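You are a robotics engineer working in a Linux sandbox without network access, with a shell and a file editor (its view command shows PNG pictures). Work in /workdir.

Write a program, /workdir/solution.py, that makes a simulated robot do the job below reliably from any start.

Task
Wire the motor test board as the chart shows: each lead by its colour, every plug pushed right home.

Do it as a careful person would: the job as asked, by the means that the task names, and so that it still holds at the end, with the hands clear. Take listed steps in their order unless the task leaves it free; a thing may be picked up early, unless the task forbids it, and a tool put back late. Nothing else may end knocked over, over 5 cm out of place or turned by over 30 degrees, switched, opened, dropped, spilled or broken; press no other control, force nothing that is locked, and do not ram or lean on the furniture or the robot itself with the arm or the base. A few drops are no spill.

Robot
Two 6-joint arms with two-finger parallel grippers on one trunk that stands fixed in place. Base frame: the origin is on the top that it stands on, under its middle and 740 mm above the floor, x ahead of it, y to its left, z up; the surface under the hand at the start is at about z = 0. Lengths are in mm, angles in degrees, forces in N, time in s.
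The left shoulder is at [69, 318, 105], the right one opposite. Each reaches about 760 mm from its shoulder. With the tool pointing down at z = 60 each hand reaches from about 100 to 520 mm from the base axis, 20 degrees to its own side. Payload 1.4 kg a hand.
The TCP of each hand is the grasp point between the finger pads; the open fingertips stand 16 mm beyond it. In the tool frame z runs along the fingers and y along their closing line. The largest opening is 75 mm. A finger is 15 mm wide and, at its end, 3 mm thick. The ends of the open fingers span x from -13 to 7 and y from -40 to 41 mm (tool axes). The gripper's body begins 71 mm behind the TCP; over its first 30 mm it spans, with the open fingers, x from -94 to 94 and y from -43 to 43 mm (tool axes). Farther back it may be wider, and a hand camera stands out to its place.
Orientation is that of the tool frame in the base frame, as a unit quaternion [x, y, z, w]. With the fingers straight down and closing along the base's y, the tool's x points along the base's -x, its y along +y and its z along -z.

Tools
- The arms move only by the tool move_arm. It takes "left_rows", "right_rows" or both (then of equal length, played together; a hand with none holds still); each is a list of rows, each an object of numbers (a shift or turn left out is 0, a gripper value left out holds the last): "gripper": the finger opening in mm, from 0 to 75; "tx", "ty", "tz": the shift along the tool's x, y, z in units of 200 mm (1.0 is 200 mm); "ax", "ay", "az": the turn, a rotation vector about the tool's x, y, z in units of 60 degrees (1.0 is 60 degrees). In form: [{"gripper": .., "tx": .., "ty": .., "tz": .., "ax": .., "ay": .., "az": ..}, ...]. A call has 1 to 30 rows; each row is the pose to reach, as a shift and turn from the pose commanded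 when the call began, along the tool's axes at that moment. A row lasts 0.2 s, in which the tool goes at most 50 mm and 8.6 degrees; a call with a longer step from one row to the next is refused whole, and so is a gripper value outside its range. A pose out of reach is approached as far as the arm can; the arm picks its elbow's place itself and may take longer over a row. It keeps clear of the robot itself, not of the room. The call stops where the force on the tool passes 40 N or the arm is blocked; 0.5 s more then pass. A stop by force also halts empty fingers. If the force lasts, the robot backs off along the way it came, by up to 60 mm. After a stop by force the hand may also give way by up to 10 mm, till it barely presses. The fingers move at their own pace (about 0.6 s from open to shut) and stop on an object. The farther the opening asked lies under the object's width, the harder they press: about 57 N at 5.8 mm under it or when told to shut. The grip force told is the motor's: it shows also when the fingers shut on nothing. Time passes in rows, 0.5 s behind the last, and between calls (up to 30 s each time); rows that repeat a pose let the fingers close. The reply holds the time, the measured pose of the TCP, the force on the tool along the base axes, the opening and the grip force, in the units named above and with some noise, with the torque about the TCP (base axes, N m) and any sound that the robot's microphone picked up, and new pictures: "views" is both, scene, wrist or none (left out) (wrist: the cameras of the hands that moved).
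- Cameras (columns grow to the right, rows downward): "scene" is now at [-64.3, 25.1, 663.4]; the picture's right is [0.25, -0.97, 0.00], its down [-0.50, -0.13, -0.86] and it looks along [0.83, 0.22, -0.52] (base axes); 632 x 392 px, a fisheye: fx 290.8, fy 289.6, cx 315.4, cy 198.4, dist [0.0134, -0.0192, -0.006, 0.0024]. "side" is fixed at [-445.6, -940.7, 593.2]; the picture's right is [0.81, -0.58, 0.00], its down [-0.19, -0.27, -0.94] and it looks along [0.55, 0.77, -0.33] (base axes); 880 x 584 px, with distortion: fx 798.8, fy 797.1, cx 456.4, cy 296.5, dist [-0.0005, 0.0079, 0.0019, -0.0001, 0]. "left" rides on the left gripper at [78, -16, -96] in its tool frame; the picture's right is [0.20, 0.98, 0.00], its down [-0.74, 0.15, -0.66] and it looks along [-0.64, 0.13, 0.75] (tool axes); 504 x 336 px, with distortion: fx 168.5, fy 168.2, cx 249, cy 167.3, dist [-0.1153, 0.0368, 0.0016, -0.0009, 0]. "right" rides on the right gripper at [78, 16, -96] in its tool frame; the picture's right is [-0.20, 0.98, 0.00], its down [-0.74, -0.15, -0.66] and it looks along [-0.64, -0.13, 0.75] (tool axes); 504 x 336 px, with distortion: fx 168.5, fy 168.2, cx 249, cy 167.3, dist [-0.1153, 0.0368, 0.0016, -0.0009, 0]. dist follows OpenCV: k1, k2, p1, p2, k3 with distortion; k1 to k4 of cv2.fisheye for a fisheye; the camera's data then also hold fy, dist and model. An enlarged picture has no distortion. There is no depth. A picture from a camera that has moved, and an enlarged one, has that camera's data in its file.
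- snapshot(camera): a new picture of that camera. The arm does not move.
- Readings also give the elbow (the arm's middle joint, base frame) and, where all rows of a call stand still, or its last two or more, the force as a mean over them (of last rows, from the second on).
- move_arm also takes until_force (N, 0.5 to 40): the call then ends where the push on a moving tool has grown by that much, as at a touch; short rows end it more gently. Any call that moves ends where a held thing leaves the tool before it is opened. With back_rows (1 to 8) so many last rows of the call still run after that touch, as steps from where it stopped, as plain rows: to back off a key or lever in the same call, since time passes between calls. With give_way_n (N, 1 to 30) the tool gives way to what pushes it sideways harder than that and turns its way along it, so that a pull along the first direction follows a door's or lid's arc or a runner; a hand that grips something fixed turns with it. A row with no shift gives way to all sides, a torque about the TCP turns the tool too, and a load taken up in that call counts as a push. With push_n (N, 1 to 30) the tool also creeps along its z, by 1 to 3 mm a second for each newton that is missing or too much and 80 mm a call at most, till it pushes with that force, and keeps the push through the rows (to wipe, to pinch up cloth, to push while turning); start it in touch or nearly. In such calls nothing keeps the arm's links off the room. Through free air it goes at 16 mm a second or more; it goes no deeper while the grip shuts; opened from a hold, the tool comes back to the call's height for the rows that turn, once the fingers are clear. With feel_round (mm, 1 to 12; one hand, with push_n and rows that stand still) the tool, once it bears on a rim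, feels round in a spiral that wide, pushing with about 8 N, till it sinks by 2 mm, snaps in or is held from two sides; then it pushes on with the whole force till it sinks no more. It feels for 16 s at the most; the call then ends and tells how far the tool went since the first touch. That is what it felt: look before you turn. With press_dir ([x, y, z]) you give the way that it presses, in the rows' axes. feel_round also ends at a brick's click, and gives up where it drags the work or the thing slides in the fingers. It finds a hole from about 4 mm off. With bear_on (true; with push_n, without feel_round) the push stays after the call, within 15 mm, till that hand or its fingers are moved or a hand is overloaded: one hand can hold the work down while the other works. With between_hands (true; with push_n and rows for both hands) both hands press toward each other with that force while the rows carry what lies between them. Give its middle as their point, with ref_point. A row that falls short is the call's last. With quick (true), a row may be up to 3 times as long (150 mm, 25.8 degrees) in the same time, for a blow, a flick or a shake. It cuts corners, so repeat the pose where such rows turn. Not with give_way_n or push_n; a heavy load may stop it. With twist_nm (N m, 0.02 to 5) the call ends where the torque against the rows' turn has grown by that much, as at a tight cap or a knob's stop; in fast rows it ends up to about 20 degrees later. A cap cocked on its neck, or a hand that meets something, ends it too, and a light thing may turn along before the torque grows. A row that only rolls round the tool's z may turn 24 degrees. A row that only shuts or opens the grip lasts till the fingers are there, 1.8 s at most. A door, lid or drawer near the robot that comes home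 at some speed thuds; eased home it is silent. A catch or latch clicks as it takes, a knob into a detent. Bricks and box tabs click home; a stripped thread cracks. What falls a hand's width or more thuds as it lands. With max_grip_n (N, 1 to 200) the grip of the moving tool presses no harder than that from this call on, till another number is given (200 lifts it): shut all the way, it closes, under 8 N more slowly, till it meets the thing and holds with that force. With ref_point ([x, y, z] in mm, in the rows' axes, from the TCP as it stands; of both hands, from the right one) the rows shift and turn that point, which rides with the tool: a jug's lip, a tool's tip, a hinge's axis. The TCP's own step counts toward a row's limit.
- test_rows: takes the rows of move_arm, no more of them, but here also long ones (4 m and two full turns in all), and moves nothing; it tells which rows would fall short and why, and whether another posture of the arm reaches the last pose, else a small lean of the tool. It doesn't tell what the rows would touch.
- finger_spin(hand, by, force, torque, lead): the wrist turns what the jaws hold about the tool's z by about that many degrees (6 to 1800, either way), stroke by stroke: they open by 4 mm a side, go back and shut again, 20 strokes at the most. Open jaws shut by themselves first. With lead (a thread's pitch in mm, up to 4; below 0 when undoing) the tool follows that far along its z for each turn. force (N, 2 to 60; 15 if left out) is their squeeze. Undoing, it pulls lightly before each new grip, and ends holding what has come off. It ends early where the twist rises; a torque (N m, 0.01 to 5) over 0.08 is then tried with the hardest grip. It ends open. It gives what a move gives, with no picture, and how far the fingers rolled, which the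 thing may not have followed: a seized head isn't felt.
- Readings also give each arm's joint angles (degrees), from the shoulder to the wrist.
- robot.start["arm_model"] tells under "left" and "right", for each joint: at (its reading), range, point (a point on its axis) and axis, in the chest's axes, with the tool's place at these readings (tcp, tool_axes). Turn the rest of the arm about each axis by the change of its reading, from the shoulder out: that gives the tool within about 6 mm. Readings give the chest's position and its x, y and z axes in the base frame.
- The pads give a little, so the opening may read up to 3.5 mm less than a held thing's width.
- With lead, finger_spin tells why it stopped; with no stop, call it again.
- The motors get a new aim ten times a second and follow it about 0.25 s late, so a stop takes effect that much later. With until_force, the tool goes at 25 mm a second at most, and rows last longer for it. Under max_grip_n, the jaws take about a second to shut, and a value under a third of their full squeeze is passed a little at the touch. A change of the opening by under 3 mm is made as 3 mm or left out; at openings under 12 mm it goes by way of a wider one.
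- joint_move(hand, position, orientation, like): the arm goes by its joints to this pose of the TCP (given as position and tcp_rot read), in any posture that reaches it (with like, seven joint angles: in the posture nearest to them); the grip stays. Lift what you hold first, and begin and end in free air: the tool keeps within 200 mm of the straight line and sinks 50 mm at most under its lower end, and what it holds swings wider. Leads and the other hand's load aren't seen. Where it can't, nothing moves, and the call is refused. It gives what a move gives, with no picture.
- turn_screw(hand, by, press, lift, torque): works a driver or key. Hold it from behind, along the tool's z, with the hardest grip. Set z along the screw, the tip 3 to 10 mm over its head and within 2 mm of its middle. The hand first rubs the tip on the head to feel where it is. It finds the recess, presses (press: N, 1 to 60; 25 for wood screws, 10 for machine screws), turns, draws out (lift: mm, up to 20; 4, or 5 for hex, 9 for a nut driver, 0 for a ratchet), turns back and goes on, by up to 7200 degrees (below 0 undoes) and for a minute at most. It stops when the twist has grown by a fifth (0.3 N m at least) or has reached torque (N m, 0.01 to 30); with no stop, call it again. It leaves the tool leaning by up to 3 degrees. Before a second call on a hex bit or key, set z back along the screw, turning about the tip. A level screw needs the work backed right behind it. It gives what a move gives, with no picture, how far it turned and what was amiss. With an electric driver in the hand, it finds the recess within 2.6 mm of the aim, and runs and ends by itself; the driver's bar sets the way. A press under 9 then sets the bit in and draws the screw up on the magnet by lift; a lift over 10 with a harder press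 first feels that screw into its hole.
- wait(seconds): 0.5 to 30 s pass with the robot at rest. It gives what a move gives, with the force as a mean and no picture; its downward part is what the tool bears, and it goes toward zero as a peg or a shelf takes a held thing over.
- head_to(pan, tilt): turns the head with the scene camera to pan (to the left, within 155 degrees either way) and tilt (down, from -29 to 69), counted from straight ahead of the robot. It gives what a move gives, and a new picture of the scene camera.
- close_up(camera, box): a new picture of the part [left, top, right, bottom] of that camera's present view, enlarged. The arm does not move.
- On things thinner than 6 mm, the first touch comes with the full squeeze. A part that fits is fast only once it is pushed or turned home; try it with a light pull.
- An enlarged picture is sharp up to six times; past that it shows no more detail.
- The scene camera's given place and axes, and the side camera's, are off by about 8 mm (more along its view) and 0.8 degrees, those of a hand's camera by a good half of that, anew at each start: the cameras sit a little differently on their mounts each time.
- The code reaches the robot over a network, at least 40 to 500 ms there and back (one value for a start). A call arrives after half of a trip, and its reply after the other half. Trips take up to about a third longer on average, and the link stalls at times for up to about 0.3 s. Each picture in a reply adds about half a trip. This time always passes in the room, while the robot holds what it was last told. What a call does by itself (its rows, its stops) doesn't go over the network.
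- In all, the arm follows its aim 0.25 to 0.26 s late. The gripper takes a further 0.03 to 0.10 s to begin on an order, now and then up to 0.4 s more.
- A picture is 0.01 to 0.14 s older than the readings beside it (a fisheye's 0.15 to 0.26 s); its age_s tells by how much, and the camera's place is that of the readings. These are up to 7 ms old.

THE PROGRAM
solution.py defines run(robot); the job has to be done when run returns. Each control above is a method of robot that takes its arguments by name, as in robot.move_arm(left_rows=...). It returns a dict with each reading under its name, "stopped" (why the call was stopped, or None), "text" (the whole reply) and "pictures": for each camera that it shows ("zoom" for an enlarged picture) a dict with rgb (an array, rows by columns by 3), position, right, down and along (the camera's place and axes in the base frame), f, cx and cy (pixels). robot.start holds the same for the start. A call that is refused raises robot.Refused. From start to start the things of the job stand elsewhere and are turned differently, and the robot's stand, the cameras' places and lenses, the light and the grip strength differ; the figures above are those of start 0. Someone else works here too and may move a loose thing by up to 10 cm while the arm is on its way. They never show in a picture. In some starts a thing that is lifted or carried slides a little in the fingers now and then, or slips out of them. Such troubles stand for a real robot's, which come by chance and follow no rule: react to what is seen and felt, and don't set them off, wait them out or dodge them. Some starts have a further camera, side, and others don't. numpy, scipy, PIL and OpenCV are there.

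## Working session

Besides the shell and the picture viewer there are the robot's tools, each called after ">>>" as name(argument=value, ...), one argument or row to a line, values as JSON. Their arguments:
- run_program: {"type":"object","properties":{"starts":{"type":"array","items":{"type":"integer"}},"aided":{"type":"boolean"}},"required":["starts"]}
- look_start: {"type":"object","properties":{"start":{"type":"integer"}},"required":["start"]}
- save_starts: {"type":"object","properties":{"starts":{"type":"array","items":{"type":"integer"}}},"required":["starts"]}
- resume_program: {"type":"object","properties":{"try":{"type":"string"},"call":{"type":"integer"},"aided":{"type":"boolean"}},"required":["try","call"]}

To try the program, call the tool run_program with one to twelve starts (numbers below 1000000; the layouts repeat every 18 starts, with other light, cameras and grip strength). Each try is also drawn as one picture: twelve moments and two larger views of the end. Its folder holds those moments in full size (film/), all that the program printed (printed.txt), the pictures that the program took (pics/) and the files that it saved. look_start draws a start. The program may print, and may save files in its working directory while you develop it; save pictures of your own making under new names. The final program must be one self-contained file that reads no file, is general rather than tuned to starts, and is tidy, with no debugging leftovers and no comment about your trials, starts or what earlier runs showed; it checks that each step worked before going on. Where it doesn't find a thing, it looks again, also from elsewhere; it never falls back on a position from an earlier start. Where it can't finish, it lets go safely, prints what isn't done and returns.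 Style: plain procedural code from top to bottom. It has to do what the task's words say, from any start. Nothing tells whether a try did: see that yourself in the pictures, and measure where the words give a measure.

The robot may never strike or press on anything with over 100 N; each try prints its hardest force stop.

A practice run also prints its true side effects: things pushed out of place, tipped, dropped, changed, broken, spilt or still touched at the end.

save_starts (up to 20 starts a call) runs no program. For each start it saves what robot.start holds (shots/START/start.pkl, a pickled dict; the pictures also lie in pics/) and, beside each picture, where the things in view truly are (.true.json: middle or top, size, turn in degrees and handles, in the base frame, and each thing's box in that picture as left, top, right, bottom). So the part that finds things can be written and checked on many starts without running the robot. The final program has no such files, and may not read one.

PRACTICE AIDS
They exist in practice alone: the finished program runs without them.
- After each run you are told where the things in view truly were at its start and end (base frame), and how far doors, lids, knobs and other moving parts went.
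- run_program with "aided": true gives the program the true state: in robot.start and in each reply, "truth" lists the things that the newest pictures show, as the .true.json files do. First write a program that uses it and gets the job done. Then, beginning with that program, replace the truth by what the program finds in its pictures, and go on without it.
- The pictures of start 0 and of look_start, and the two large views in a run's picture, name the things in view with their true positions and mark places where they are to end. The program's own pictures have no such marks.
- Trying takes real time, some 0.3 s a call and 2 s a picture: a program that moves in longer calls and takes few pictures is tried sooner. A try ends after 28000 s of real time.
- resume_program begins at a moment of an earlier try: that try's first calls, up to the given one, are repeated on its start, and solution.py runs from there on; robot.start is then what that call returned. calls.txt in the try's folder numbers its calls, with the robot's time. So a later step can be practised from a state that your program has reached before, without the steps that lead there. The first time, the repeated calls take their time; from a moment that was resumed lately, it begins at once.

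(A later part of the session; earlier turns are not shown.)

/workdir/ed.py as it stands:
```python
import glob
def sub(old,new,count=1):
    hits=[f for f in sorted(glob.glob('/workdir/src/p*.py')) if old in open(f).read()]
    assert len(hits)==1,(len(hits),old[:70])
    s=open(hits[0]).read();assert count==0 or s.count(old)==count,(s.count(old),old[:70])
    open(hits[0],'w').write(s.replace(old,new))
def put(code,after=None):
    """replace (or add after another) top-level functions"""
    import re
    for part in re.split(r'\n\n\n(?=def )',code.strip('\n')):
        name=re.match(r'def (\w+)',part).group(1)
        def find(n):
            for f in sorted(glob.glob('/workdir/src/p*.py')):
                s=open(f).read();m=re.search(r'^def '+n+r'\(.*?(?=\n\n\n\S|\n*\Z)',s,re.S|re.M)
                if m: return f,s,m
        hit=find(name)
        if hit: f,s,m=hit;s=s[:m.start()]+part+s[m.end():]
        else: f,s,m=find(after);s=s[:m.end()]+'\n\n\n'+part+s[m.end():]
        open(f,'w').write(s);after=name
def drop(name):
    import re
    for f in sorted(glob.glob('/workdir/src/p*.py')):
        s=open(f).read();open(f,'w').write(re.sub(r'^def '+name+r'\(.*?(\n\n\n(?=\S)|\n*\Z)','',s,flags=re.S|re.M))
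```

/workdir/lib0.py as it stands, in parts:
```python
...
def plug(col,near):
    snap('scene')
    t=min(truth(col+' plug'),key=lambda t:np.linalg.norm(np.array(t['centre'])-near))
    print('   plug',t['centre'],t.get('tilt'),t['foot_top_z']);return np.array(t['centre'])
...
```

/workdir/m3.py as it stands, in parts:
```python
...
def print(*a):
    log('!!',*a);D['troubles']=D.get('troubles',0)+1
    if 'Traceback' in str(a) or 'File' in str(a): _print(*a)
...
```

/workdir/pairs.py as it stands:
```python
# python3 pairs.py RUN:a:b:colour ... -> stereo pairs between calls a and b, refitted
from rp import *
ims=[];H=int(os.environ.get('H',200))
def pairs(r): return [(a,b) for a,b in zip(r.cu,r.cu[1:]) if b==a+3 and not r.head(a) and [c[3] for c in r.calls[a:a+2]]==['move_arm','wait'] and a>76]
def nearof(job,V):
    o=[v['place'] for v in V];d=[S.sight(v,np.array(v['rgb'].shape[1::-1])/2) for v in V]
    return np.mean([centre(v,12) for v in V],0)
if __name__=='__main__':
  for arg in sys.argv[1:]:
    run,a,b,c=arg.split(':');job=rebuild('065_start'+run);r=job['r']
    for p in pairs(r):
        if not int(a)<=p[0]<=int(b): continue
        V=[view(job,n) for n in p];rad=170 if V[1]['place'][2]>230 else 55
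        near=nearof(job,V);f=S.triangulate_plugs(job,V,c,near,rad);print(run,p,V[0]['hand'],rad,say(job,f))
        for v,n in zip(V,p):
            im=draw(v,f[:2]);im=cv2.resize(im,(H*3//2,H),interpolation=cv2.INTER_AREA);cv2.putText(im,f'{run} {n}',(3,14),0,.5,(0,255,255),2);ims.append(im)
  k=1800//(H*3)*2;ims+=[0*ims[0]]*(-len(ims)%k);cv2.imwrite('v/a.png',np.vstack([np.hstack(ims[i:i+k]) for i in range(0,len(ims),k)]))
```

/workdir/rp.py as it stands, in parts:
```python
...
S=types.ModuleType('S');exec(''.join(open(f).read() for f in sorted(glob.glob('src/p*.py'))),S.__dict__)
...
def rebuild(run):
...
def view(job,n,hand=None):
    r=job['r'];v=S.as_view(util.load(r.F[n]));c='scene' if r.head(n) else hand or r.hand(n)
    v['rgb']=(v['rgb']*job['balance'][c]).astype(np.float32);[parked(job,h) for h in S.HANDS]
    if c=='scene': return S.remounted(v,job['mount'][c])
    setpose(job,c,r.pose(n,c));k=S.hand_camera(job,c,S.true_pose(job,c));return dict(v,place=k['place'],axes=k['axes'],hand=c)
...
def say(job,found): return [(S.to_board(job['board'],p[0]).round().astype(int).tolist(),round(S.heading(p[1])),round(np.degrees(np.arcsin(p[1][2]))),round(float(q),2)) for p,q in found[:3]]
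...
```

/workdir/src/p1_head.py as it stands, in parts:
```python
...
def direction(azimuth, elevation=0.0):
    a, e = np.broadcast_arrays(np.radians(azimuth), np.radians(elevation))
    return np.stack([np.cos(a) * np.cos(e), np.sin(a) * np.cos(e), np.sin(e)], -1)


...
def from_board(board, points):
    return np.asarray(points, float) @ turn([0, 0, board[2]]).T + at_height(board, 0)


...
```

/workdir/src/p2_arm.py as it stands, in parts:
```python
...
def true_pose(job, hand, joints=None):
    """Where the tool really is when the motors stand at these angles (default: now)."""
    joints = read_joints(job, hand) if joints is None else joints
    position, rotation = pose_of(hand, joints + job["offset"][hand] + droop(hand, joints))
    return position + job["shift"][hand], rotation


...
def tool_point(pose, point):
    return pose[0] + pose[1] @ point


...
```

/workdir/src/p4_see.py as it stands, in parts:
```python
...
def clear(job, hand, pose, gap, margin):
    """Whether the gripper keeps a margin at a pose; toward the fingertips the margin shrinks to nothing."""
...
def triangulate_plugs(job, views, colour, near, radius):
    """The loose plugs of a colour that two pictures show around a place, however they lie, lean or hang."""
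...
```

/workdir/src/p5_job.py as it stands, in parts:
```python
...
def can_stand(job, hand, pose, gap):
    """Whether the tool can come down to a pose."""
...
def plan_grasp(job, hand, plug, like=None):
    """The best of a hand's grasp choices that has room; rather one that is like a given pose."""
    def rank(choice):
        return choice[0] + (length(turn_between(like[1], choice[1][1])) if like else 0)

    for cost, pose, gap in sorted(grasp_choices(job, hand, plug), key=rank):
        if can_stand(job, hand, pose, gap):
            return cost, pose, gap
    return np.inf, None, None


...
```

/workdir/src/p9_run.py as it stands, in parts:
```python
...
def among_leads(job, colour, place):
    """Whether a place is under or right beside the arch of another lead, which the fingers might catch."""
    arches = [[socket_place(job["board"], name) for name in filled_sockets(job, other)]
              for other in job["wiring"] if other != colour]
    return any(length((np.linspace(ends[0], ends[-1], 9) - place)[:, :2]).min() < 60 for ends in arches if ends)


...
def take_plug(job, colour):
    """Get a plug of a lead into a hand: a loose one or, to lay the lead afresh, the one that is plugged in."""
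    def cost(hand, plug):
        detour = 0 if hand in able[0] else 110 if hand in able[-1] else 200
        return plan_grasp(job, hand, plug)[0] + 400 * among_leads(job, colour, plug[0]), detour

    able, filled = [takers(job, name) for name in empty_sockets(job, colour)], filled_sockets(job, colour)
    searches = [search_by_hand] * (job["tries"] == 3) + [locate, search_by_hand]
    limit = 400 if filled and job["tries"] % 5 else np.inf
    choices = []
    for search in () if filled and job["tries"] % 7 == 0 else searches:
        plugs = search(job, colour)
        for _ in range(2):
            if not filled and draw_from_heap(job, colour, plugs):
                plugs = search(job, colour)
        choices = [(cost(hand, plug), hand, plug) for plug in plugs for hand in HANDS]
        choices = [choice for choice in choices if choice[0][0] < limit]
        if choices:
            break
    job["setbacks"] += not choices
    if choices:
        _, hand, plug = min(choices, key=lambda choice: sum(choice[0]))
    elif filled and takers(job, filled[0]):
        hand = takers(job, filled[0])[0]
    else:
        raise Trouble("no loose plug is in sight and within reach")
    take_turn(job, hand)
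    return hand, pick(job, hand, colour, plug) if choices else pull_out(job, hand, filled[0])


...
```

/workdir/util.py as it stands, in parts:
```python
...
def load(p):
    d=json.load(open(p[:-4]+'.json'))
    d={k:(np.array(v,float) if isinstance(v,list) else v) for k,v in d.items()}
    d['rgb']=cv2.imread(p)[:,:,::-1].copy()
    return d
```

View /workdir/v/a.png

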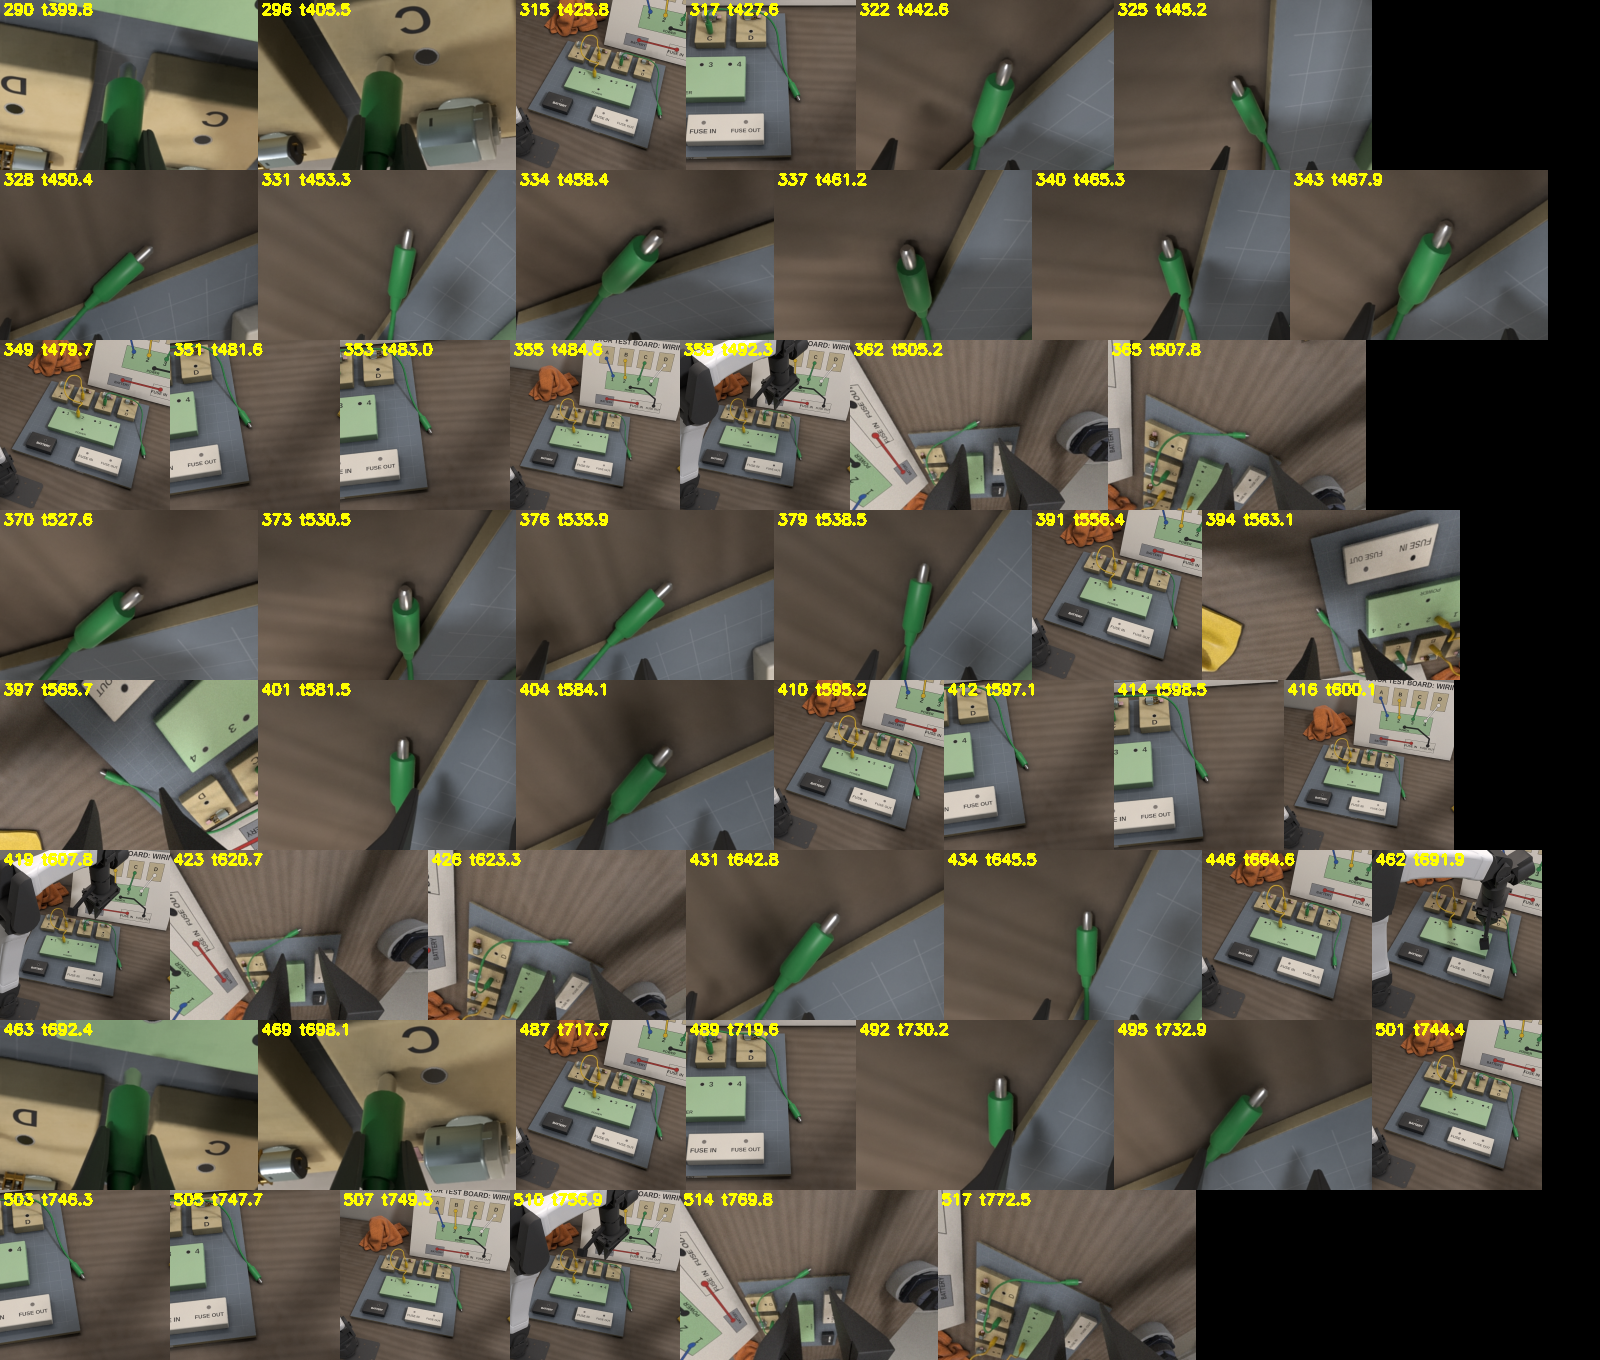

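```bash
cd /workdir && cat > t34.py <<'EOF'
from pairs import *
C={}
for run,c,a,b,seated in(('84','green',318,700,['B','2','C']),('91','green',420,465,['B','2','C']),('90','white',585,690,['A','1','B','2','C','3','D']),('87','green',330,520,['B','2','C'])):
    job=rebuild('065_start'+run);job['seated']=dict.fromkeys(seated,c);last=0
    for p in pairs(job['r']):
        if not a<=p[0]<=b or p[0]==last: continue
        last=p[1];best=None
        for h in S.HANDS:
            V=[view(job,n,h) for n in p]
            if V[1]['place'][2]>230: break
            f=S.triangulate_plugs(job,V,c,nearof(job,V),55)
            if f and (best is None or f[0][1]>best[0][1]): best=(f[0],h,S.true_pose(job,h))
        if best: C[run,p]=(c,seated,*best)
pickle.dump(C,open('v/ledge.pkl','wb'))
EOF
cat > t35.py <<'EOF'
from rp import *
def desc(job,h,plug):
    cost,pose,gap=S.plan_grasp(job,h,plug)
    if pose is None: return None
    z=pose[1][:,2];along=(S.tool_point(pose,S.PAD)-plug[0])@plug[1]
    return f"{h[0]} c{cost:.0f} g{gap} al{along:.0f} roll{np.degrees(np.arcsin(pose[1][2,1])):.0f} skew{np.degrees(np.arcsin(plug[1]@pose[1][:,1])):.0f} pz{S.tool_point(pose,S.PAD)[2]:.0f}"
if __name__=='__main__':
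  for (run,p),(c,seated,f,h,pose) in pickle.load(open('v/ledge.pkl','rb')).items():
    job=rebuild('065_start'+run);job['seated']=dict.fromkeys(seated,c);r=job['r'];nx=min(n for n in r.cu if n>p[1])
    print(run,p,h,'next',nx-p[1],say(job,[f]),f'roll{np.degrees(np.arcsin(pose[1][2,1])):.0f}','|',desc(job,'left',f[0]),'|',desc(job,'right',f[0]))
EOF
export OMP_NUM_THREADS=1; python3 t34.py && python3 t35.py
```

```text
84 (322, 325) left next 3 [([2, -189, 7], -158, -3, 1.06)] roll18 | l c286 g28 al12 roll9 skew29 pz8 | r c255 g16 al-0 roll35 skew-2 pz12
84 (328, 331) left next 3 [([3, -188, 7], -158, -4, 1.07)] roll10 | l c306 g28 al-27 roll9 skew-1 pz13 | r c255 g16 al-0 roll35 skew-2 pz11
84 (334, 337) left next 3 [([2, -190, 7], -158, -4, 0.95)] roll18 | l c292 g28 al12 roll9 skew29 pz8 | r c111 g28 al-11 roll18 skew-1 pz10
84 (340, 343) left next 6 [([2, -189, 8], -158, -3, 1.05)] roll9 | l c34 g28 al-11 roll9 skew-1 pz12 | r c34 g28 al-11 roll9 skew-1 pz12
84 (370, 373) left next 3 [([2, -189, 7], -157, -3, 1.02)] roll18 | l c293 g28 al12 roll9 skew29 pz8 | r c255 g16 al-0 roll35 skew-2 pz11
84 (376, 379) left next 12 [([1, -190, 9], -158, -4, 1.07)] roll9 | l c266 g28 al-7 roll-9 skew-14 pz13 | r c111 g28 al-11 roll18 skew-1 pz11
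84 (401, 404) left next 6 [([1, -190, 8], -157, -4, 0.87)] roll9 | l c270 g28 al-18 roll9 skew-1 pz13 | r c108 g28 al-11 roll18 skew-1 pz10
84 (431, 434) left next 12 [([1, -190, 8], -158, -5, 1.08)] roll9 | l c259 g28 al-7 roll-9 skew-14 pz12 | r c255 g16 al-0 roll35 skew-3 pz12
84 (492, 495) left next 6 [([-3, -191, 7], -153, -4, 0.9)] roll9 | l c270 g28 al-18 roll9 skew-1 pz13 | r c108 g28 al-11 roll18 skew-1 pz10
84 (521, 524) left next 3 [([-3, -192, 8], -154, -6, 1.03)] roll9 | l c250 g28 al12 roll9 skew-1 pz8 | r c108 g28 al-11 roll18 skew-2 pz11
84 (527, 530) left next 13 [([-3, -191, 7], -154, -4, 1.09)] roll9 | l c270 g28 al12 roll9 skew14 pz7 | r c108 g28 al-11 roll18 skew-1 pz9
84 (553, 556) left next 3 [([-2, -190, 8], -155, -4, 1.03)] roll17 | l c34 g28 al-11 roll9 skew-1 pz12 | r c34 g28 al-11 roll9 skew-1 pz12
84 (559, 562) left next 13 [([-2, -189, 7], -155, -5, 1.07)] roll9 | l c270 g28 al-18 roll9 skew-1 pz13 | r c255 g16 al-0 roll35 skew-3 pz11
84 (580, 583) left next 14 [([-6, -190, 7], -171, 2, 0.83)] roll-18 | l c324 g28 al4 roll-18 skew-0 pz8 | r c109 g28 al-11 roll18 skew0 pz8
84 (645, 648) left next 8 [([62, -208, 6], -137, -4, 1.06)] roll-0 | l c46 g28 al-11 roll0 skew15 pz8 | r c43 g28 al-11 roll9 skew-1 pz8
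91 (423, 426) left next 6 [([3, -190, 6], -152, -5, 1.09)] roll8 | l c270 g28 al12 roll9 skew14 pz7 | r c255 g16 al-0 roll35 skew-3 pz10
91 (452, 455) left next 3 [([1, -191, 7], -152, -4, 0.99)] roll9 | l c264 g28 al12 roll9 skew-1 pz8 | r c108 g28 al-11 roll18 skew-1 pz9
91 (458, 461) left next 6 [([2, -192, 6], -152, -5, 1.09)] roll9 | l c264 g28 al12 roll9 skew-1 pz8 | r c108 g28 al-11 roll18 skew-2 pz9
90 (590, 593) left next 7 [([109, -189, 6], -164, -5, 0.94)] roll8 | l c387 g28 al-19 roll18 skew-2 pz13 | r c156 g28 al-11 roll18 skew-16 pz9
90 (621, 624) left next 12 [([109, -189, 6], -164, -6, 0.94)] roll17 | l c348 g28 al-27 roll-9 skew-14 pz13 | r c148 g28 al-11 roll18 skew-16 pz8
90 (645, 648) left next 13 [([104, -197, 5], -137, -12, 0.67)] roll-0 | l c215 g28 al11 roll0 skew0 pz6 | r c93 g28 al-11 roll9 skew27 pz9
90 (666, 669) left next 3 [([86, -188, 11], -157, -23, 0.92)] roll9 | l c7 g28 al-12 roll0 skew-0 pz18 | r c137 g28 al-13 roll28 skew13 pz21
90 (672, 675) left next 3 [([83, -190, 10], -158, -24, 0.91)] roll0 | l c44 g28 al-12 roll9 skew-4 pz16 | r c28 g28 al-12 roll9 skew-4 pz16
90 (678, 681) left next 3 [([85, -189, 10], -157, -23, 0.85)] roll9 | l c57 g28 al-12 roll9 skew-17 pz16 | r c49 g28 al-12 roll9 skew-17 pz16
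90 (684, 687) left next 10 [([85, -188, 10], -157, -24, 0.93)] roll-0 | l c7 g28 al-12 roll0 skew-0 pz18 | r c137 g28 al-13 roll28 skew12 pz20
87 (351, 354) right next 13 [([69, -379, 5], 106, 0, 1.05)] roll0 | l c235 g28 al4 roll0 skew-0 pz8 | r c-0 g28 al-11 roll0 skew-0 pz6
87 (372, 375) left next 11 [([30, -333, 7], -128, 1, 1.09)] roll0 | l c-0 g28 al-11 roll0 skew-0 pz7 | r c8 g28 al-11 roll0 skew-0 pz7
87 (432, 435) left next 6 [([43, -191, 8], -145, -11, 1.09)] roll9 | l c252 g28 al12 roll9 skew-2 pz7 | r c259 g28 al12 roll9 skew-2 pz8
87 (459, 462) left next 3 [([42, -190, 9], -146, -14, 1.08)] roll9 | l c45 g28 al-12 roll9 skew26 pz15 | r c161 g28 al-12 roll28 skew29 pz17
87 (465, 468) left next 3 [([41, -191, 8], -145, -15, 1.01)] roll9 | l c54 g28 al-11 roll9 skew26 pz12 | r c160 g28 al-12 roll28 skew29 pz17
87 (471, 474) left next 15 [([41, -191, 8], -145, -13, 1.08)] roll9 | l c252 g28 al12 roll9 skew-2 pz7 | r c259 g28 al11 roll9 skew-2 pz8
87 (498, 501) left next 8 [([27, -132, 17], -157, -8, 1.06)] roll10 | l c59 g28 al-11 roll9 skew-1 pz20 | r c142 g28 al-11 roll18 skew-2 pz21
```

```bash
cd /workdir && cat > t36.py <<'EOF'
import glob,re,collections
R=collections.defaultdict(list)
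for f in sorted(glob.glob('runs/0[56]*/log.txt')):
    for blk in re.split(r'\n(?=\S+ \S+ \S+ (?:==|PRESS) )',open(f).read()):
        m=re.match(r"\S+ \S+ \S+ == (\w+) \['([^']*)'\] 1\n",blk)
        s=re.findall(r"ste 55 \[\(\[(-?\d+), (-?\d+), (-?\d+)\], (-?\d+), (\d+)",blk)
        if m and s:
            x,y,z,az,el=map(int,s[-1]);res='F' if '!!' in blk else 'P' if 'put down' in blk else ''
            R[m[1]].append((abs(y),f'{x},{y},{z}/{az}{res}{"*"*(len(s)-1)}'))
for c,v in R.items(): print(c,len(v),' '.join(s for _,s in sorted(v)))
EOF
python3 t36.py
```

```text
yellow 25 -33,-38,22/-111F 273,68,5/8P 76,112,22/117F 30,-119,20/-147F** -2,123,17/162P 132,160,21/90F 91,162,19/103 117,163,19/105P 133,187,12/74P* 31,187,6/174P** 3,190,10/158F* 64,190,7/162F 73,190,5/171F* 40,191,10/140F* 6,192,10/150P 60,193,7/148F*** 50,195,7/148F 51,-195,7/-99P* 121,197,8/125P* 32,198,5/131P 39,198,5/133* 34,199,7/126F** 52,-199,6/-97 159,221,5/64F 103,231,6/87
green 19 6,-118,18/-159P* 175,-152,13/-101F 120,-159,21/-110* 74,184,12/95P -9,-187,8/176F* 101,-187,9/-110 45,-189,10/-143F* -3,-190,6/-157F 141,-190,10/-113* 34,-190,9/-145* 77,-190,9/-118* 13,-191,6/-152P 11,-192,6/-150P 33,-192,7/-143P 36,-193,6/-143P 61,-194,8/-117P 13,-196,6/-150P* 60,-196,5/-136P 63,-196,5/-133P
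blue 23 236,125,5/-47P 78,183,7/-178P 157,188,5/121* 109,197,6/134F 7,200,5/-159P 103,204,5/132 81,205,5/148 118,206,5/124 98,213,5/134 171,215,5/99 141,216,5/102 33,218,5/-160P 155,227,5/106 111,229,5/128 111,230,5/129 138,239,5/103 137,241,5/109 151,245,5/119 123,249,5/116 183,263,5/20 197,265,5/50F 131,275,5/63 69,281,5/98F
white 20 39,-168,17/171 14,-169,17/175 33,-188,5/-164F* 48,-188,5/-155F 133,-194,8/-113P* 161,-196,5/-142P 96,-199,8/-118 138,-204,5/-116F 135,-208,8/-150 122,-211,7/-105F* 91,-214,5/-148 101,-224,5/-139 50,-230,5/-156 56,-239,5/-151 164,-276,5/-63 43,-290,8/-107 25,-294,6/-128 32,-296,5/-121 142,-297,5/-80 64,-300,5/-97
black 33 -163,4,7/16F -136,21,9/157F 70,-33,19/65P* -137,40,9/158P 71,-41,21/60P -137,48,12/155 -163,-68,10/172 78,-83,17/50F 66,-109,17/46 -134,-139,7/179P* -171,-155,9/172 -187,-161,7/175 -133,-197,8/-172 -122,-202,5/-147 -164,-202,6/-166 -165,-202,11/-172 -157,-207,7/-160 -156,-209,9/-155 -163,-214,10/-163F -164,-215,9/-161 -46,-224,5/-35F -24,-225,7/-112 -135,-227,9/-136 -40,-246,9/-122 -166,-248,8/-125 -191,-248,5/-154F -30,-248,8/-105F -49,-261,5/-104 -72,-263,8/-124 -163,-274,6/-100 -113,-290,8/-100 -47,-290,5/-101 -82,-310,5/-105
red 19 -201,-21,11/-154 -186,23,8/121 -204,-23,10/-151 82,188,8/7F* -2,195,7/89P 8,195,9/90F -9,199,9/87 -182,203,14/167P -183,207,12/166 -160,221,8/157P 81,226,5/26P -122,230,10/151 -168,233,9/153 35,249,5/47P 64,256,5/47P -47,264,5/110 58,265,5/47P*** -7,279,6/94P -65,288,6/20
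```

```bash
cd /workdir && cat > t37.py <<'EOF'
from t35 import *
for run in('84','90'):
  job=rebuild('065_start'+run);job['seated']={'B':'yellow'}
  for x,y,z,az in((31,187,6,174),(3,190,10,158),(64,190,7,162),(73,190,5,171),(40,191,10,140),(60,193,7,148),(50,195,7,148),(34,199,7,126)):
    p=(S.from_board(job['board'],[x,y,z]),S.direction(az,-2*(z-5)));print(run,x,y,z,az,desc(job,'left',p))
EOF
export OMP_NUM_THREADS=1; python3 t37.py > v/before.txt; cat > e_.py <<'EOF'
from ed import *
sub('''    """The best of a hand's grasp choices that has room; rather one that is like a given pose."""''','''    """The best of a hand's grasp choices that has room, open and shut; rather one that is like a given pose."""''')
sub('''        if can_stand(job, hand, pose, gap):
            return cost, pose, gap''','''        if can_stand(job, hand, pose, gap) and clear(job, hand, pose, min(gap, 15), 10):
            return cost, pose, gap''')
sub('limit = 400 if filled and job["tries"] % 5 else np.inf','limit = 300 + 130 * job["tries"] if filled else np.inf')
sub('+ 400 * among_leads(job, colour, plug[0]), detour','+ 900 * among_leads(job, colour, plug[0]), detour')
EOF
python3 e_.py; (python3 t37.py > v/after.txt & python3 t35.py | cut -d'[' -f3- ; wait); paste v/before.txt v/after.txt
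```

```text
2, -189, 7], -158, -3, 1.06)] roll18 | l c354 g28 al12 roll-18 skew15 pz8 | r c255 g16 al-0 roll35 skew-2 pz12
3, -188, 7], -158, -4, 1.07)] roll10 | l c501 g9 al12 roll-9 skew1 pz7 | r c255 g16 al-0 roll35 skew-2 pz11
2, -190, 7], -158, -4, 0.95)] roll18 | l c297 g22 al12 roll9 skew14 pz8 | r c255 g16 al-0 roll35 skew-2 pz11
2, -189, 8], -158, -3, 1.05)] roll9 | l c297 g22 al12 roll9 skew14 pz9 | r c255 g16 al-0 roll35 skew-2 pz12
2, -189, 7], -157, -3, 1.02)] roll18 | l c327 g22 al12 roll-9 skew-44 pz7 | r c255 g16 al-0 roll35 skew-2 pz11
1, -190, 9], -158, -4, 1.07)] roll9 | l c292 g28 al12 roll9 skew29 pz9 | r c255 g16 al-0 roll35 skew-2 pz13
1, -190, 8], -157, -4, 0.87)] roll9 | l c284 g22 al12 roll9 skew-1 pz9 | r c255 g16 al-0 roll35 skew-2 pz12
1, -190, 8], -158, -5, 1.08)] roll9 | l c297 g22 al12 roll9 skew14 pz9 | r c255 g16 al-0 roll35 skew-3 pz12
-3, -191, 7], -153, -4, 0.9)] roll9 | l c270 g22 al12 roll9 skew-1 pz8 | r c255 g16 al-0 roll35 skew-3 pz11
-3, -192, 8], -154, -6, 1.03)] roll9 | l c250 g28 al12 roll9 skew-1 pz8 | r c250 g28 al12 roll9 skew-1 pz8
-3, -191, 7], -154, -4, 1.09)] roll9 | l c283 g28 al12 roll0 skew-45 pz6 | r c255 g16 al-0 roll35 skew-2 pz11
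-2, -190, 8], -155, -4, 1.03)] roll17 | l c284 g22 al12 roll9 skew-1 pz9 | r c255 g16 al-0 roll35 skew-2 pz12
-2, -189, 7], -155, -5, 1.07)] roll9 | l c307 g28 al12 roll-9 skew-43 pz7 | r c255 g16 al-0 roll35 skew-3 pz11
-6, -190, 7], -171, 2, 0.83)] roll-18 | l c492 g9 al12 roll9 skew0 pz8 | r c255 g16 al0 roll35 skew1 pz11
62, -208, 6], -137, -4, 1.06)] roll-0 | l c46 g28 al-11 roll0 skew15 pz8 | r c43 g28 al-11 roll9 skew-1 pz8
3, -190, 6], -152, -5, 1.09)] roll8 | l c290 g28 al12 roll0 skew-45 pz6 | r c255 g16 al-0 roll35 skew-3 pz10
1, -191, 7], -152, -4, 0.99)] roll9 | l c270 g28 al12 roll9 skew14 pz7 | r c255 g16 al-0 roll35 skew-3 pz11
2, -192, 6], -152, -5, 1.09)] roll9 | l c270 g28 al12 roll9 skew14 pz7 | r c255 g16 al-0 roll35 skew-3 pz10
109, -189, 6], -164, -5, 0.94)] roll8 | l c528 g9 al12 roll-9 skew-14 pz7 | r c270 g16 al0 roll35 skew-15 pz10
109, -189, 6], -164, -6, 0.94)] roll17 | l c528 g9 al12 roll-9 skew-14 pz7 | r c270 g16 al0 roll35 skew-16 pz10
104, -197, 5], -137, -12, 0.67)] roll-0 | l c215 g28 al11 roll0 skew0 pz6 | r c93 g28 al-11 roll9 skew27 pz9
86, -188, 11], -157, -23, 0.92)] roll9 | l c7 g28 al-12 roll0 skew-0 pz18 | r c137 g28 al-13 roll28 skew13 pz21
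83, -190, 10], -158, -24, 0.91)] roll0 | l c92 g28 al-12 roll18 skew-20 pz17 | r c36 g28 al-12 roll9 skew10 pz16
85, -189, 10], -157, -23, 0.85)] roll9 | l c237 g28 al-9 roll-9 skew3 pz17 | r c49 g28 al-12 roll9 skew-17 pz16
85, -188, 10], -157, -24, 0.93)] roll-0 | l c7 g28 al-12 roll0 skew-0 pz18 | r c137 g28 al-13 roll28 skew12 pz20
69, -379, 5], 106, 0, 1.05)] roll0 | l c235 g28 al4 roll0 skew-0 pz8 | r c-0 g28 al-11 roll0 skew-0 pz6
30, -333, 7], -128, 1, 1.09)] roll0 | l c-0 g28 al-11 roll0 skew-0 pz7 | r c8 g28 al-11 roll0 skew-0 pz7
43, -191, 8], -145, -11, 1.09)] roll9 | l c252 g28 al12 roll9 skew-2 pz7 | r c270 g16 al-0 roll35 skew-19 pz12
42, -190, 9], -146, -14, 1.08)] roll9 | l c45 g28 al-12 roll9 skew26 pz15 | r c161 g28 al-12 roll28 skew29 pz17
41, -191, 8], -145, -15, 1.01)] roll9 | l c247 g28 al12 roll9 skew12 pz7 | r c160 g28 al-12 roll28 skew29 pz17
41, -191, 8], -145, -13, 1.08)] roll9 | l c252 g28 al12 roll9 skew-2 pz7 | r c270 g16 al-0 roll35 skew-20 pz12
27, -132, 17], -157, -8, 1.06)] roll10 | l c59 g28 al-11 roll9 skew-1 pz20 | r c228 g28 al4 roll0 skew0 pz20
84 31 187 6 174 l c255 g16 al-0 roll-35 skew1 pz10	84 31 187 6 174 l c255 g16 al-0 roll-35 skew1 pz10
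84 3 190 10 158 l c5 g28 al-11 roll-9 skew2 pz13	84 3 190 10 158 l c239 g28 al4 roll-18 skew3 pz11
84 64 190 7 162 l c108 g28 al-11 roll-18 skew1 pz9	84 64 190 7 162 l c255 g16 al-0 roll-35 skew2 pz11
84 73 190 5 171 l c255 g16 al0 roll-35 skew-0 pz9	84 73 190 5 171 l c535 g9 al12 roll-9 skew-15 pz8
84 40 191 10 140 l c13 g28 al-12 roll-9 skew2 pz16	84 40 191 10 140 l c13 g28 al-12 roll-9 skew2 pz16
84 60 193 7 148 l c116 g28 al-11 roll-18 skew1 pz9	84 60 193 7 148 l c250 g28 al12 roll-9 skew1 pz8
84 50 195 7 148 l c108 g28 al-11 roll-18 skew1 pz9	84 50 195 7 148 l c167 g28 al-11 roll-18 skew-27 pz10
84 34 199 7 126 l c62 g28 al-11 roll-9 skew-14 pz9	84 34 199 7 126 l c100 g28 al-11 roll-9 skew-29 pz10
90 31 187 6 174 l c255 g16 al-0 roll-35 skew1 pz10	90 31 187 6 174 l c255 g16 al-0 roll-35 skew1 pz10
90 3 190 10 158 l c5 g28 al-11 roll-9 skew2 pz13	90 3 190 10 158 l c239 g28 al4 roll-18 skew3 pz11
90 64 190 7 162 l c116 g28 al-11 roll-18 skew1 pz9	90 64 190 7 162 l c279 g16 al1 roll-35 skew2 pz11
90 73 190 5 171 l c270 g16 al1 roll-35 skew12 pz9	90 73 190 5 171 l c535 g9 al12 roll-9 skew-15 pz8
90 40 191 10 140 l c13 g28 al-12 roll-9 skew2 pz16	90 40 191 10 140 l c13 g28 al-12 roll-9 skew2 pz16
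90 60 193 7 148 l c125 g28 al-11 roll-18 skew1 pz9	90 60 193 7 148 l c250 g28 al12 roll-9 skew1 pz8
90 50 195 7 148 l c116 g28 al-11 roll-18 skew1 pz9	90 50 195 7 148 l c167 g28 al-11 roll-18 skew-27 pz10
90 34 199 7 126 l c62 g28 al-11 roll-9 skew-14 pz9	90 34 199 7 126 l c100 g28 al-11 roll-9 skew-29 pz10
```

```bash
cd /workdir && cat > t38.py <<'EOF'
import glob,re,collections
out=[]
for f in sorted(glob.glob('runs/0[56]*/log.txt')):
    for blk in re.split(r'\n(?=\S+ \S+ \S+ (?:==|PRESS) )',open(f).read()):
        m=re.match(r"\[(\d+) \S+ \S+ == (\w+) \[",blk)
        s=re.findall(r"ste 55 \[\(\[(-?\d+), (-?\d+), (-?\d+)\], (-?\d+), (\d+)",blk)
        if m and s:
            x,y,z,az,el=map(int,s[-1])
            if not(183<=abs(y)<=199 and -120<x<175): continue
            p=re.findall(r"plan (\w)\w+ (-?\d+) (\d+)",blk);sh=re.findall(r"shut (\S+) (\[.*?\])",blk);t=re.findall(r"!! \w+ lead: (.{0,34})",blk)
            out.append((int(p[-1][1]) if p else 999,f"{f[5:8]}_{f[14:16]}@{m[1]} {m[2][:3]} {x},{y},{z}/{az},{el} {' '.join(p[-1]) if p else ''} shut {' '.join(sh[0]) if sh else ''} {'P' if 'put down' in blk else ''} {t[0] if t else ''}"))
for _,s in sorted(out): print(re.sub(' +',' ',s))
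EOF
python3 t38.py
```

```text
050_22@223 yel 100,186,9/117,57 l -5 28 shut 10.3 [-1.3 1.3 -1.9] 
053_39@292 gre 77,-190,9/-118,57 r -5 28 shut 9.9 [-1.3 -0.7 -1.8] 
053_51@153 yel 40,191,10/140,61 l -4 28 shut 9.9 [-2.1 -1.5 -0.8] P the plug has slipped in the finger
058_49@273 bla -30,-199,7/133,95 l 2 28 shut 10.0 [-2. 0.4 2.2] P the plug has slipped in the finger
064_74@412 gre -9,-187,8/176,65 r 2 28 shut 10.0 [-0.9 -0.3 2.1] P the plug cannot be stood up
051_42@252 gre 101,-187,9/-110,59 r 4 28 shut 10.1 [-1.4 -0.1 -2.3] 
064_77@1286 red -31,189,13/99,61 l 5 28 shut 9.9 [ 0.4 0.8 -0.8] 
050_29@181 yel 58,192,9/115,62 l 7 28 shut 0.0 [2.5 3.4 6.4] the fingers did not close on the p
064_74@1068 red -9,199,9/87,67 l 7 28 shut 10.0 [-2.1 -0.5 -3.1] 
064_77@546 gre 45,-190,10/-144,67 l 7 28 shut 9.9 [-1.5 0.2 0.2] 
053_49@163 yel 3,190,10/158,82 l 8 28 shut 0.0 [-3. 0.2 7.4] the fingers did not close on the p
050_22@795 red 8,195,9/90,70 l 9 28 shut 9.8 [1.2 0.1 3.2] P the plug cannot be stood up
051_36@199 yel 80,194,8/128,66 l 11 28 shut 10.5 [-6.4 -1.6 0.6] 
053_41@426 gre 34,-190,9/-145,68 l 11 28 shut 9.8 [-5.1 2.4 -1.6] 
054_59@328 gre 45,-189,10/-143,74 l 12 28 shut 10.0 [-4.6 4.5 0.4] P the plug cannot be stood up
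050_30@757 gre 74,184,12/95,47 l 13 28 shut 5.7 [-1.1 0.7 6.5] P 
051_36@173 yel 58,191,7/147,79 l 33 28 shut 9.9 [-4.1 -2.9 1.5] P the plug cannot be stood up
053_51@341 yel 133,187,12/74,55 l 37 28 shut 4.7 [0.5 0.1 0.2] P 
064_78@303 gre 141,-190,10/-113,61 r 38 28 shut 9.9 [-1.1 -2.2 -2.4] 
051_42@134 yel 52,-199,6/-97,79 r 50 28 shut 10.1 [-3.2 -0.3 -1.6] 
064_74@780 whi 96,-199,8/-118,76 r 50 28 shut 10.0 [-3.1 1.6 1.6] 
053_51@237 yel 81,195,9/86,75 l 51 28 shut 0.0 [4.1 3. 4.5] the fingers did not close on the p
051_45@134 yel 34,199,7/126,80 l 53 22 shut 0.0 [ 0.9 -0.1 5.5] the fingers did not close on the p
054_59@158 yel 121,197,8/125,76 l 62 28 shut 10.0 [0.3 1.5 3.5] P 
064_75@141 yel 39,198,5/133,83 l 88 28 shut 9.9 [-1.7 1. -1.5] 
054_47@579 blu 109,197,6/134,84 l 89 28 shut 9.9 [-4.1 -0.5 3.6] P the plug cannot be stood up
053_41@283 yel 94,199,5/144,84 l 90 28 shut 9.8 [-2.1 -0.2 -1.3] 
053_41@246 yel 91,198,5/147,93 l 96 28 shut 9.8 [-2.8 -1.6 5.3] P 
051_36@140 yel 60,193,7/148,75 l 99 28 shut the plug does not show clearly
054_57@297 gre 63,-196,5/-133,86 r 99 28 shut 10.2 [-3.4 -0.7 3.2] P 
050_29@209 yel 58,199,9/115,76 l 101 28 shut 10.5 [-4.4 -0.7 3. ] stopped in row 2 (left hand): the 
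050_30@293 yel 64,190,7/162,83 l 108 28 shut 0.0 [-1.9 -1.9 5.5] the fingers did not close on the p
050_30@496 yel 75,187,9/173,85 l 108 28 shut 1.6 [-1.7 1.5 4.7] P 
050_30@907 gre 13,-196,6/-150,83 r 108 28 shut 9.9 [-2.2 0.5 4.8] P 
053_41@214 yel 98,196,6/150,83 l 109 22 shut 9.8 [-2.2 -0.6 4. ] P 
053_41@182 yel 50,195,7/148,88 l 116 28 shut 9.8 [-2.7 -1.6 4.8] P the plug cannot be stood up
054_47@207 yel 31,187,6/174,83 l 117 28 shut 9.8 [-0.4 2.1 5.3] P 
051_45@289 gre 60,-196,5/-136,85 r 119 22 shut 9.9 [-1.2 1.6 4.6] P 
054_47@419 gre -1,-194,7/-148,84 l 122 28 shut 9.9 [-3.3 1.8 5.8] P 
053_39@129 yel 32,198,5/131,90 l 133 28 shut 9.9 [-2.6 -1.6 3.2] P 
053_49@197 yel -3,189,11/158,82 l 146 28 shut 0.0 [-0.8 3.8 4.6] the fingers did not close on the p
050_20@347 gre 61,-194,8/-117,72 r 214 28 shut 10.1 [-0.5 -0.7 -2. ] P 
064_78@136 yel 51,-195,7/-99,73 r 214 28 shut 10.0 [-0.8 -0.3 -1.1] P 
050_20@925 red -2,195,7/89,73 l 215 28 shut 10.1 [-2.4 0.9 -0.8] P 
051_45@548 whi 133,-194,8/-113,69 r 222 28 shut 10.2 [ 0.6 -0.1 -2.1] P 
053_51@590 gre 100,-193,7/-127,70 l 230 28 shut 9.9 [-0.7 0.2 0.3] P 
050_20@643 whi 161,-196,5/-142,90 r 236 28 shut 9.8 [-1.5 -0.3 -1.2] P 
051_36@352 gre 36,-193,6/-143,83 l 237 28 shut 9.9 [-0.2 0.3 0.9] P 
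050_22@399 blu 157,188,5/121,60 l 244 28 shut 10.1 [-0.5 1.8 0. ] 
051_37@352 gre 11,-192,6/-150,85 l 250 28 shut 10.1 [0.6 0.1 1.4] P 
064_77@376 gre 33,-192,7/-143,85 l 258 28 shut 9.9 [ 0.3 -0.4 3.4] P 
050_30@463 yel 73,190,5/171,89 l 270 28 shut stopped in row 1 (left hand): the 
050_29@644 gre 13,-191,6/-152,85 l 277 22 shut 9.9 [1.9 0.7 3. ] P 
053_51@205 yel 109,183,10/46,66 l 285 28 shut 1.8 [-1.3 -1.4 0.6] P 
051_45@169 yel 27,196,6/142,90 l 290 28 shut 9.9 [-2.3 1.1 1.2] 
054_47@398 gre -3,-190,6/-157,84 l 292 28 shut stopped in row 1 (left hand): the 
053_49@669 blu 78,183,7/-178,92 l 294 16 shut 9.5 [1.7 3.2 5.3] P 
051_42@637 whi 48,-188,5/-155,84 r 305 28 shut 0.0 [ 4.9 -1.1 6.7] the fingers did not close on the p
053_49@326 yel 6,192,10/150,87 l 312 28 shut 10.0 [-3.1 1.3 6. ] P 
053_51@381 yel 81,198,6/129,86 l 317 28 shut 9.9 [ 0.1 -0.9 -0.3] P 
053_41@708 whi 33,-188,5/-164,92 l 365 28 shut 0.0 [-0.2 -5.1 7. ] the fingers did not close on the p
053_41@737 whi 34,-186,5/-164,93 r 365 16 shut 9.8 [-1.3 -1. -1. ] P 
050_30@313 yel 59,191,5/163,90 l 372 28 shut 9.9 [2.1 1.8 3.4] P 
064_77@1174 red 82,188,8/7,94 l 374 28 shut 0.0 [-0. 2.7 4.6] the fingers did not close on the p
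064_77@1207 red 82,185,8/6,96 l 380 16 shut 0.0 [-1.2 4.9 3.4] the fingers did not close on the p
053_49@260 yel -16,187,8/173,90 l 404 16 shut 10.0 [-0.5 0.3 4. ] P 
051_42@659 whi 37,-185,5/-179,91 r 425 28 shut 0.0 [ 1.7 -3.8 5. ] the fingers did not close on the p
053_49@229 yel -7,187,8/176,95 l 441 28 shut 0.0 [-4.3 0.5 11.3] the fingers did not close on the p
051_42@710 whi 36,-184,5/-179,90 r 556 28 shut 0.0 [ 4.5 -4.2 5.8] the fingers did not close on the p
051_42@683 whi 38,-185,5/-179,89 r 564 28 shut 0.0 [-0.6 -4. 7.2] the fingers did not close on the p
064_77@1236 red 82,185,5/6,88 l 601 28 shut 10.6 [-1.6 -1.1 5.7] P 
```

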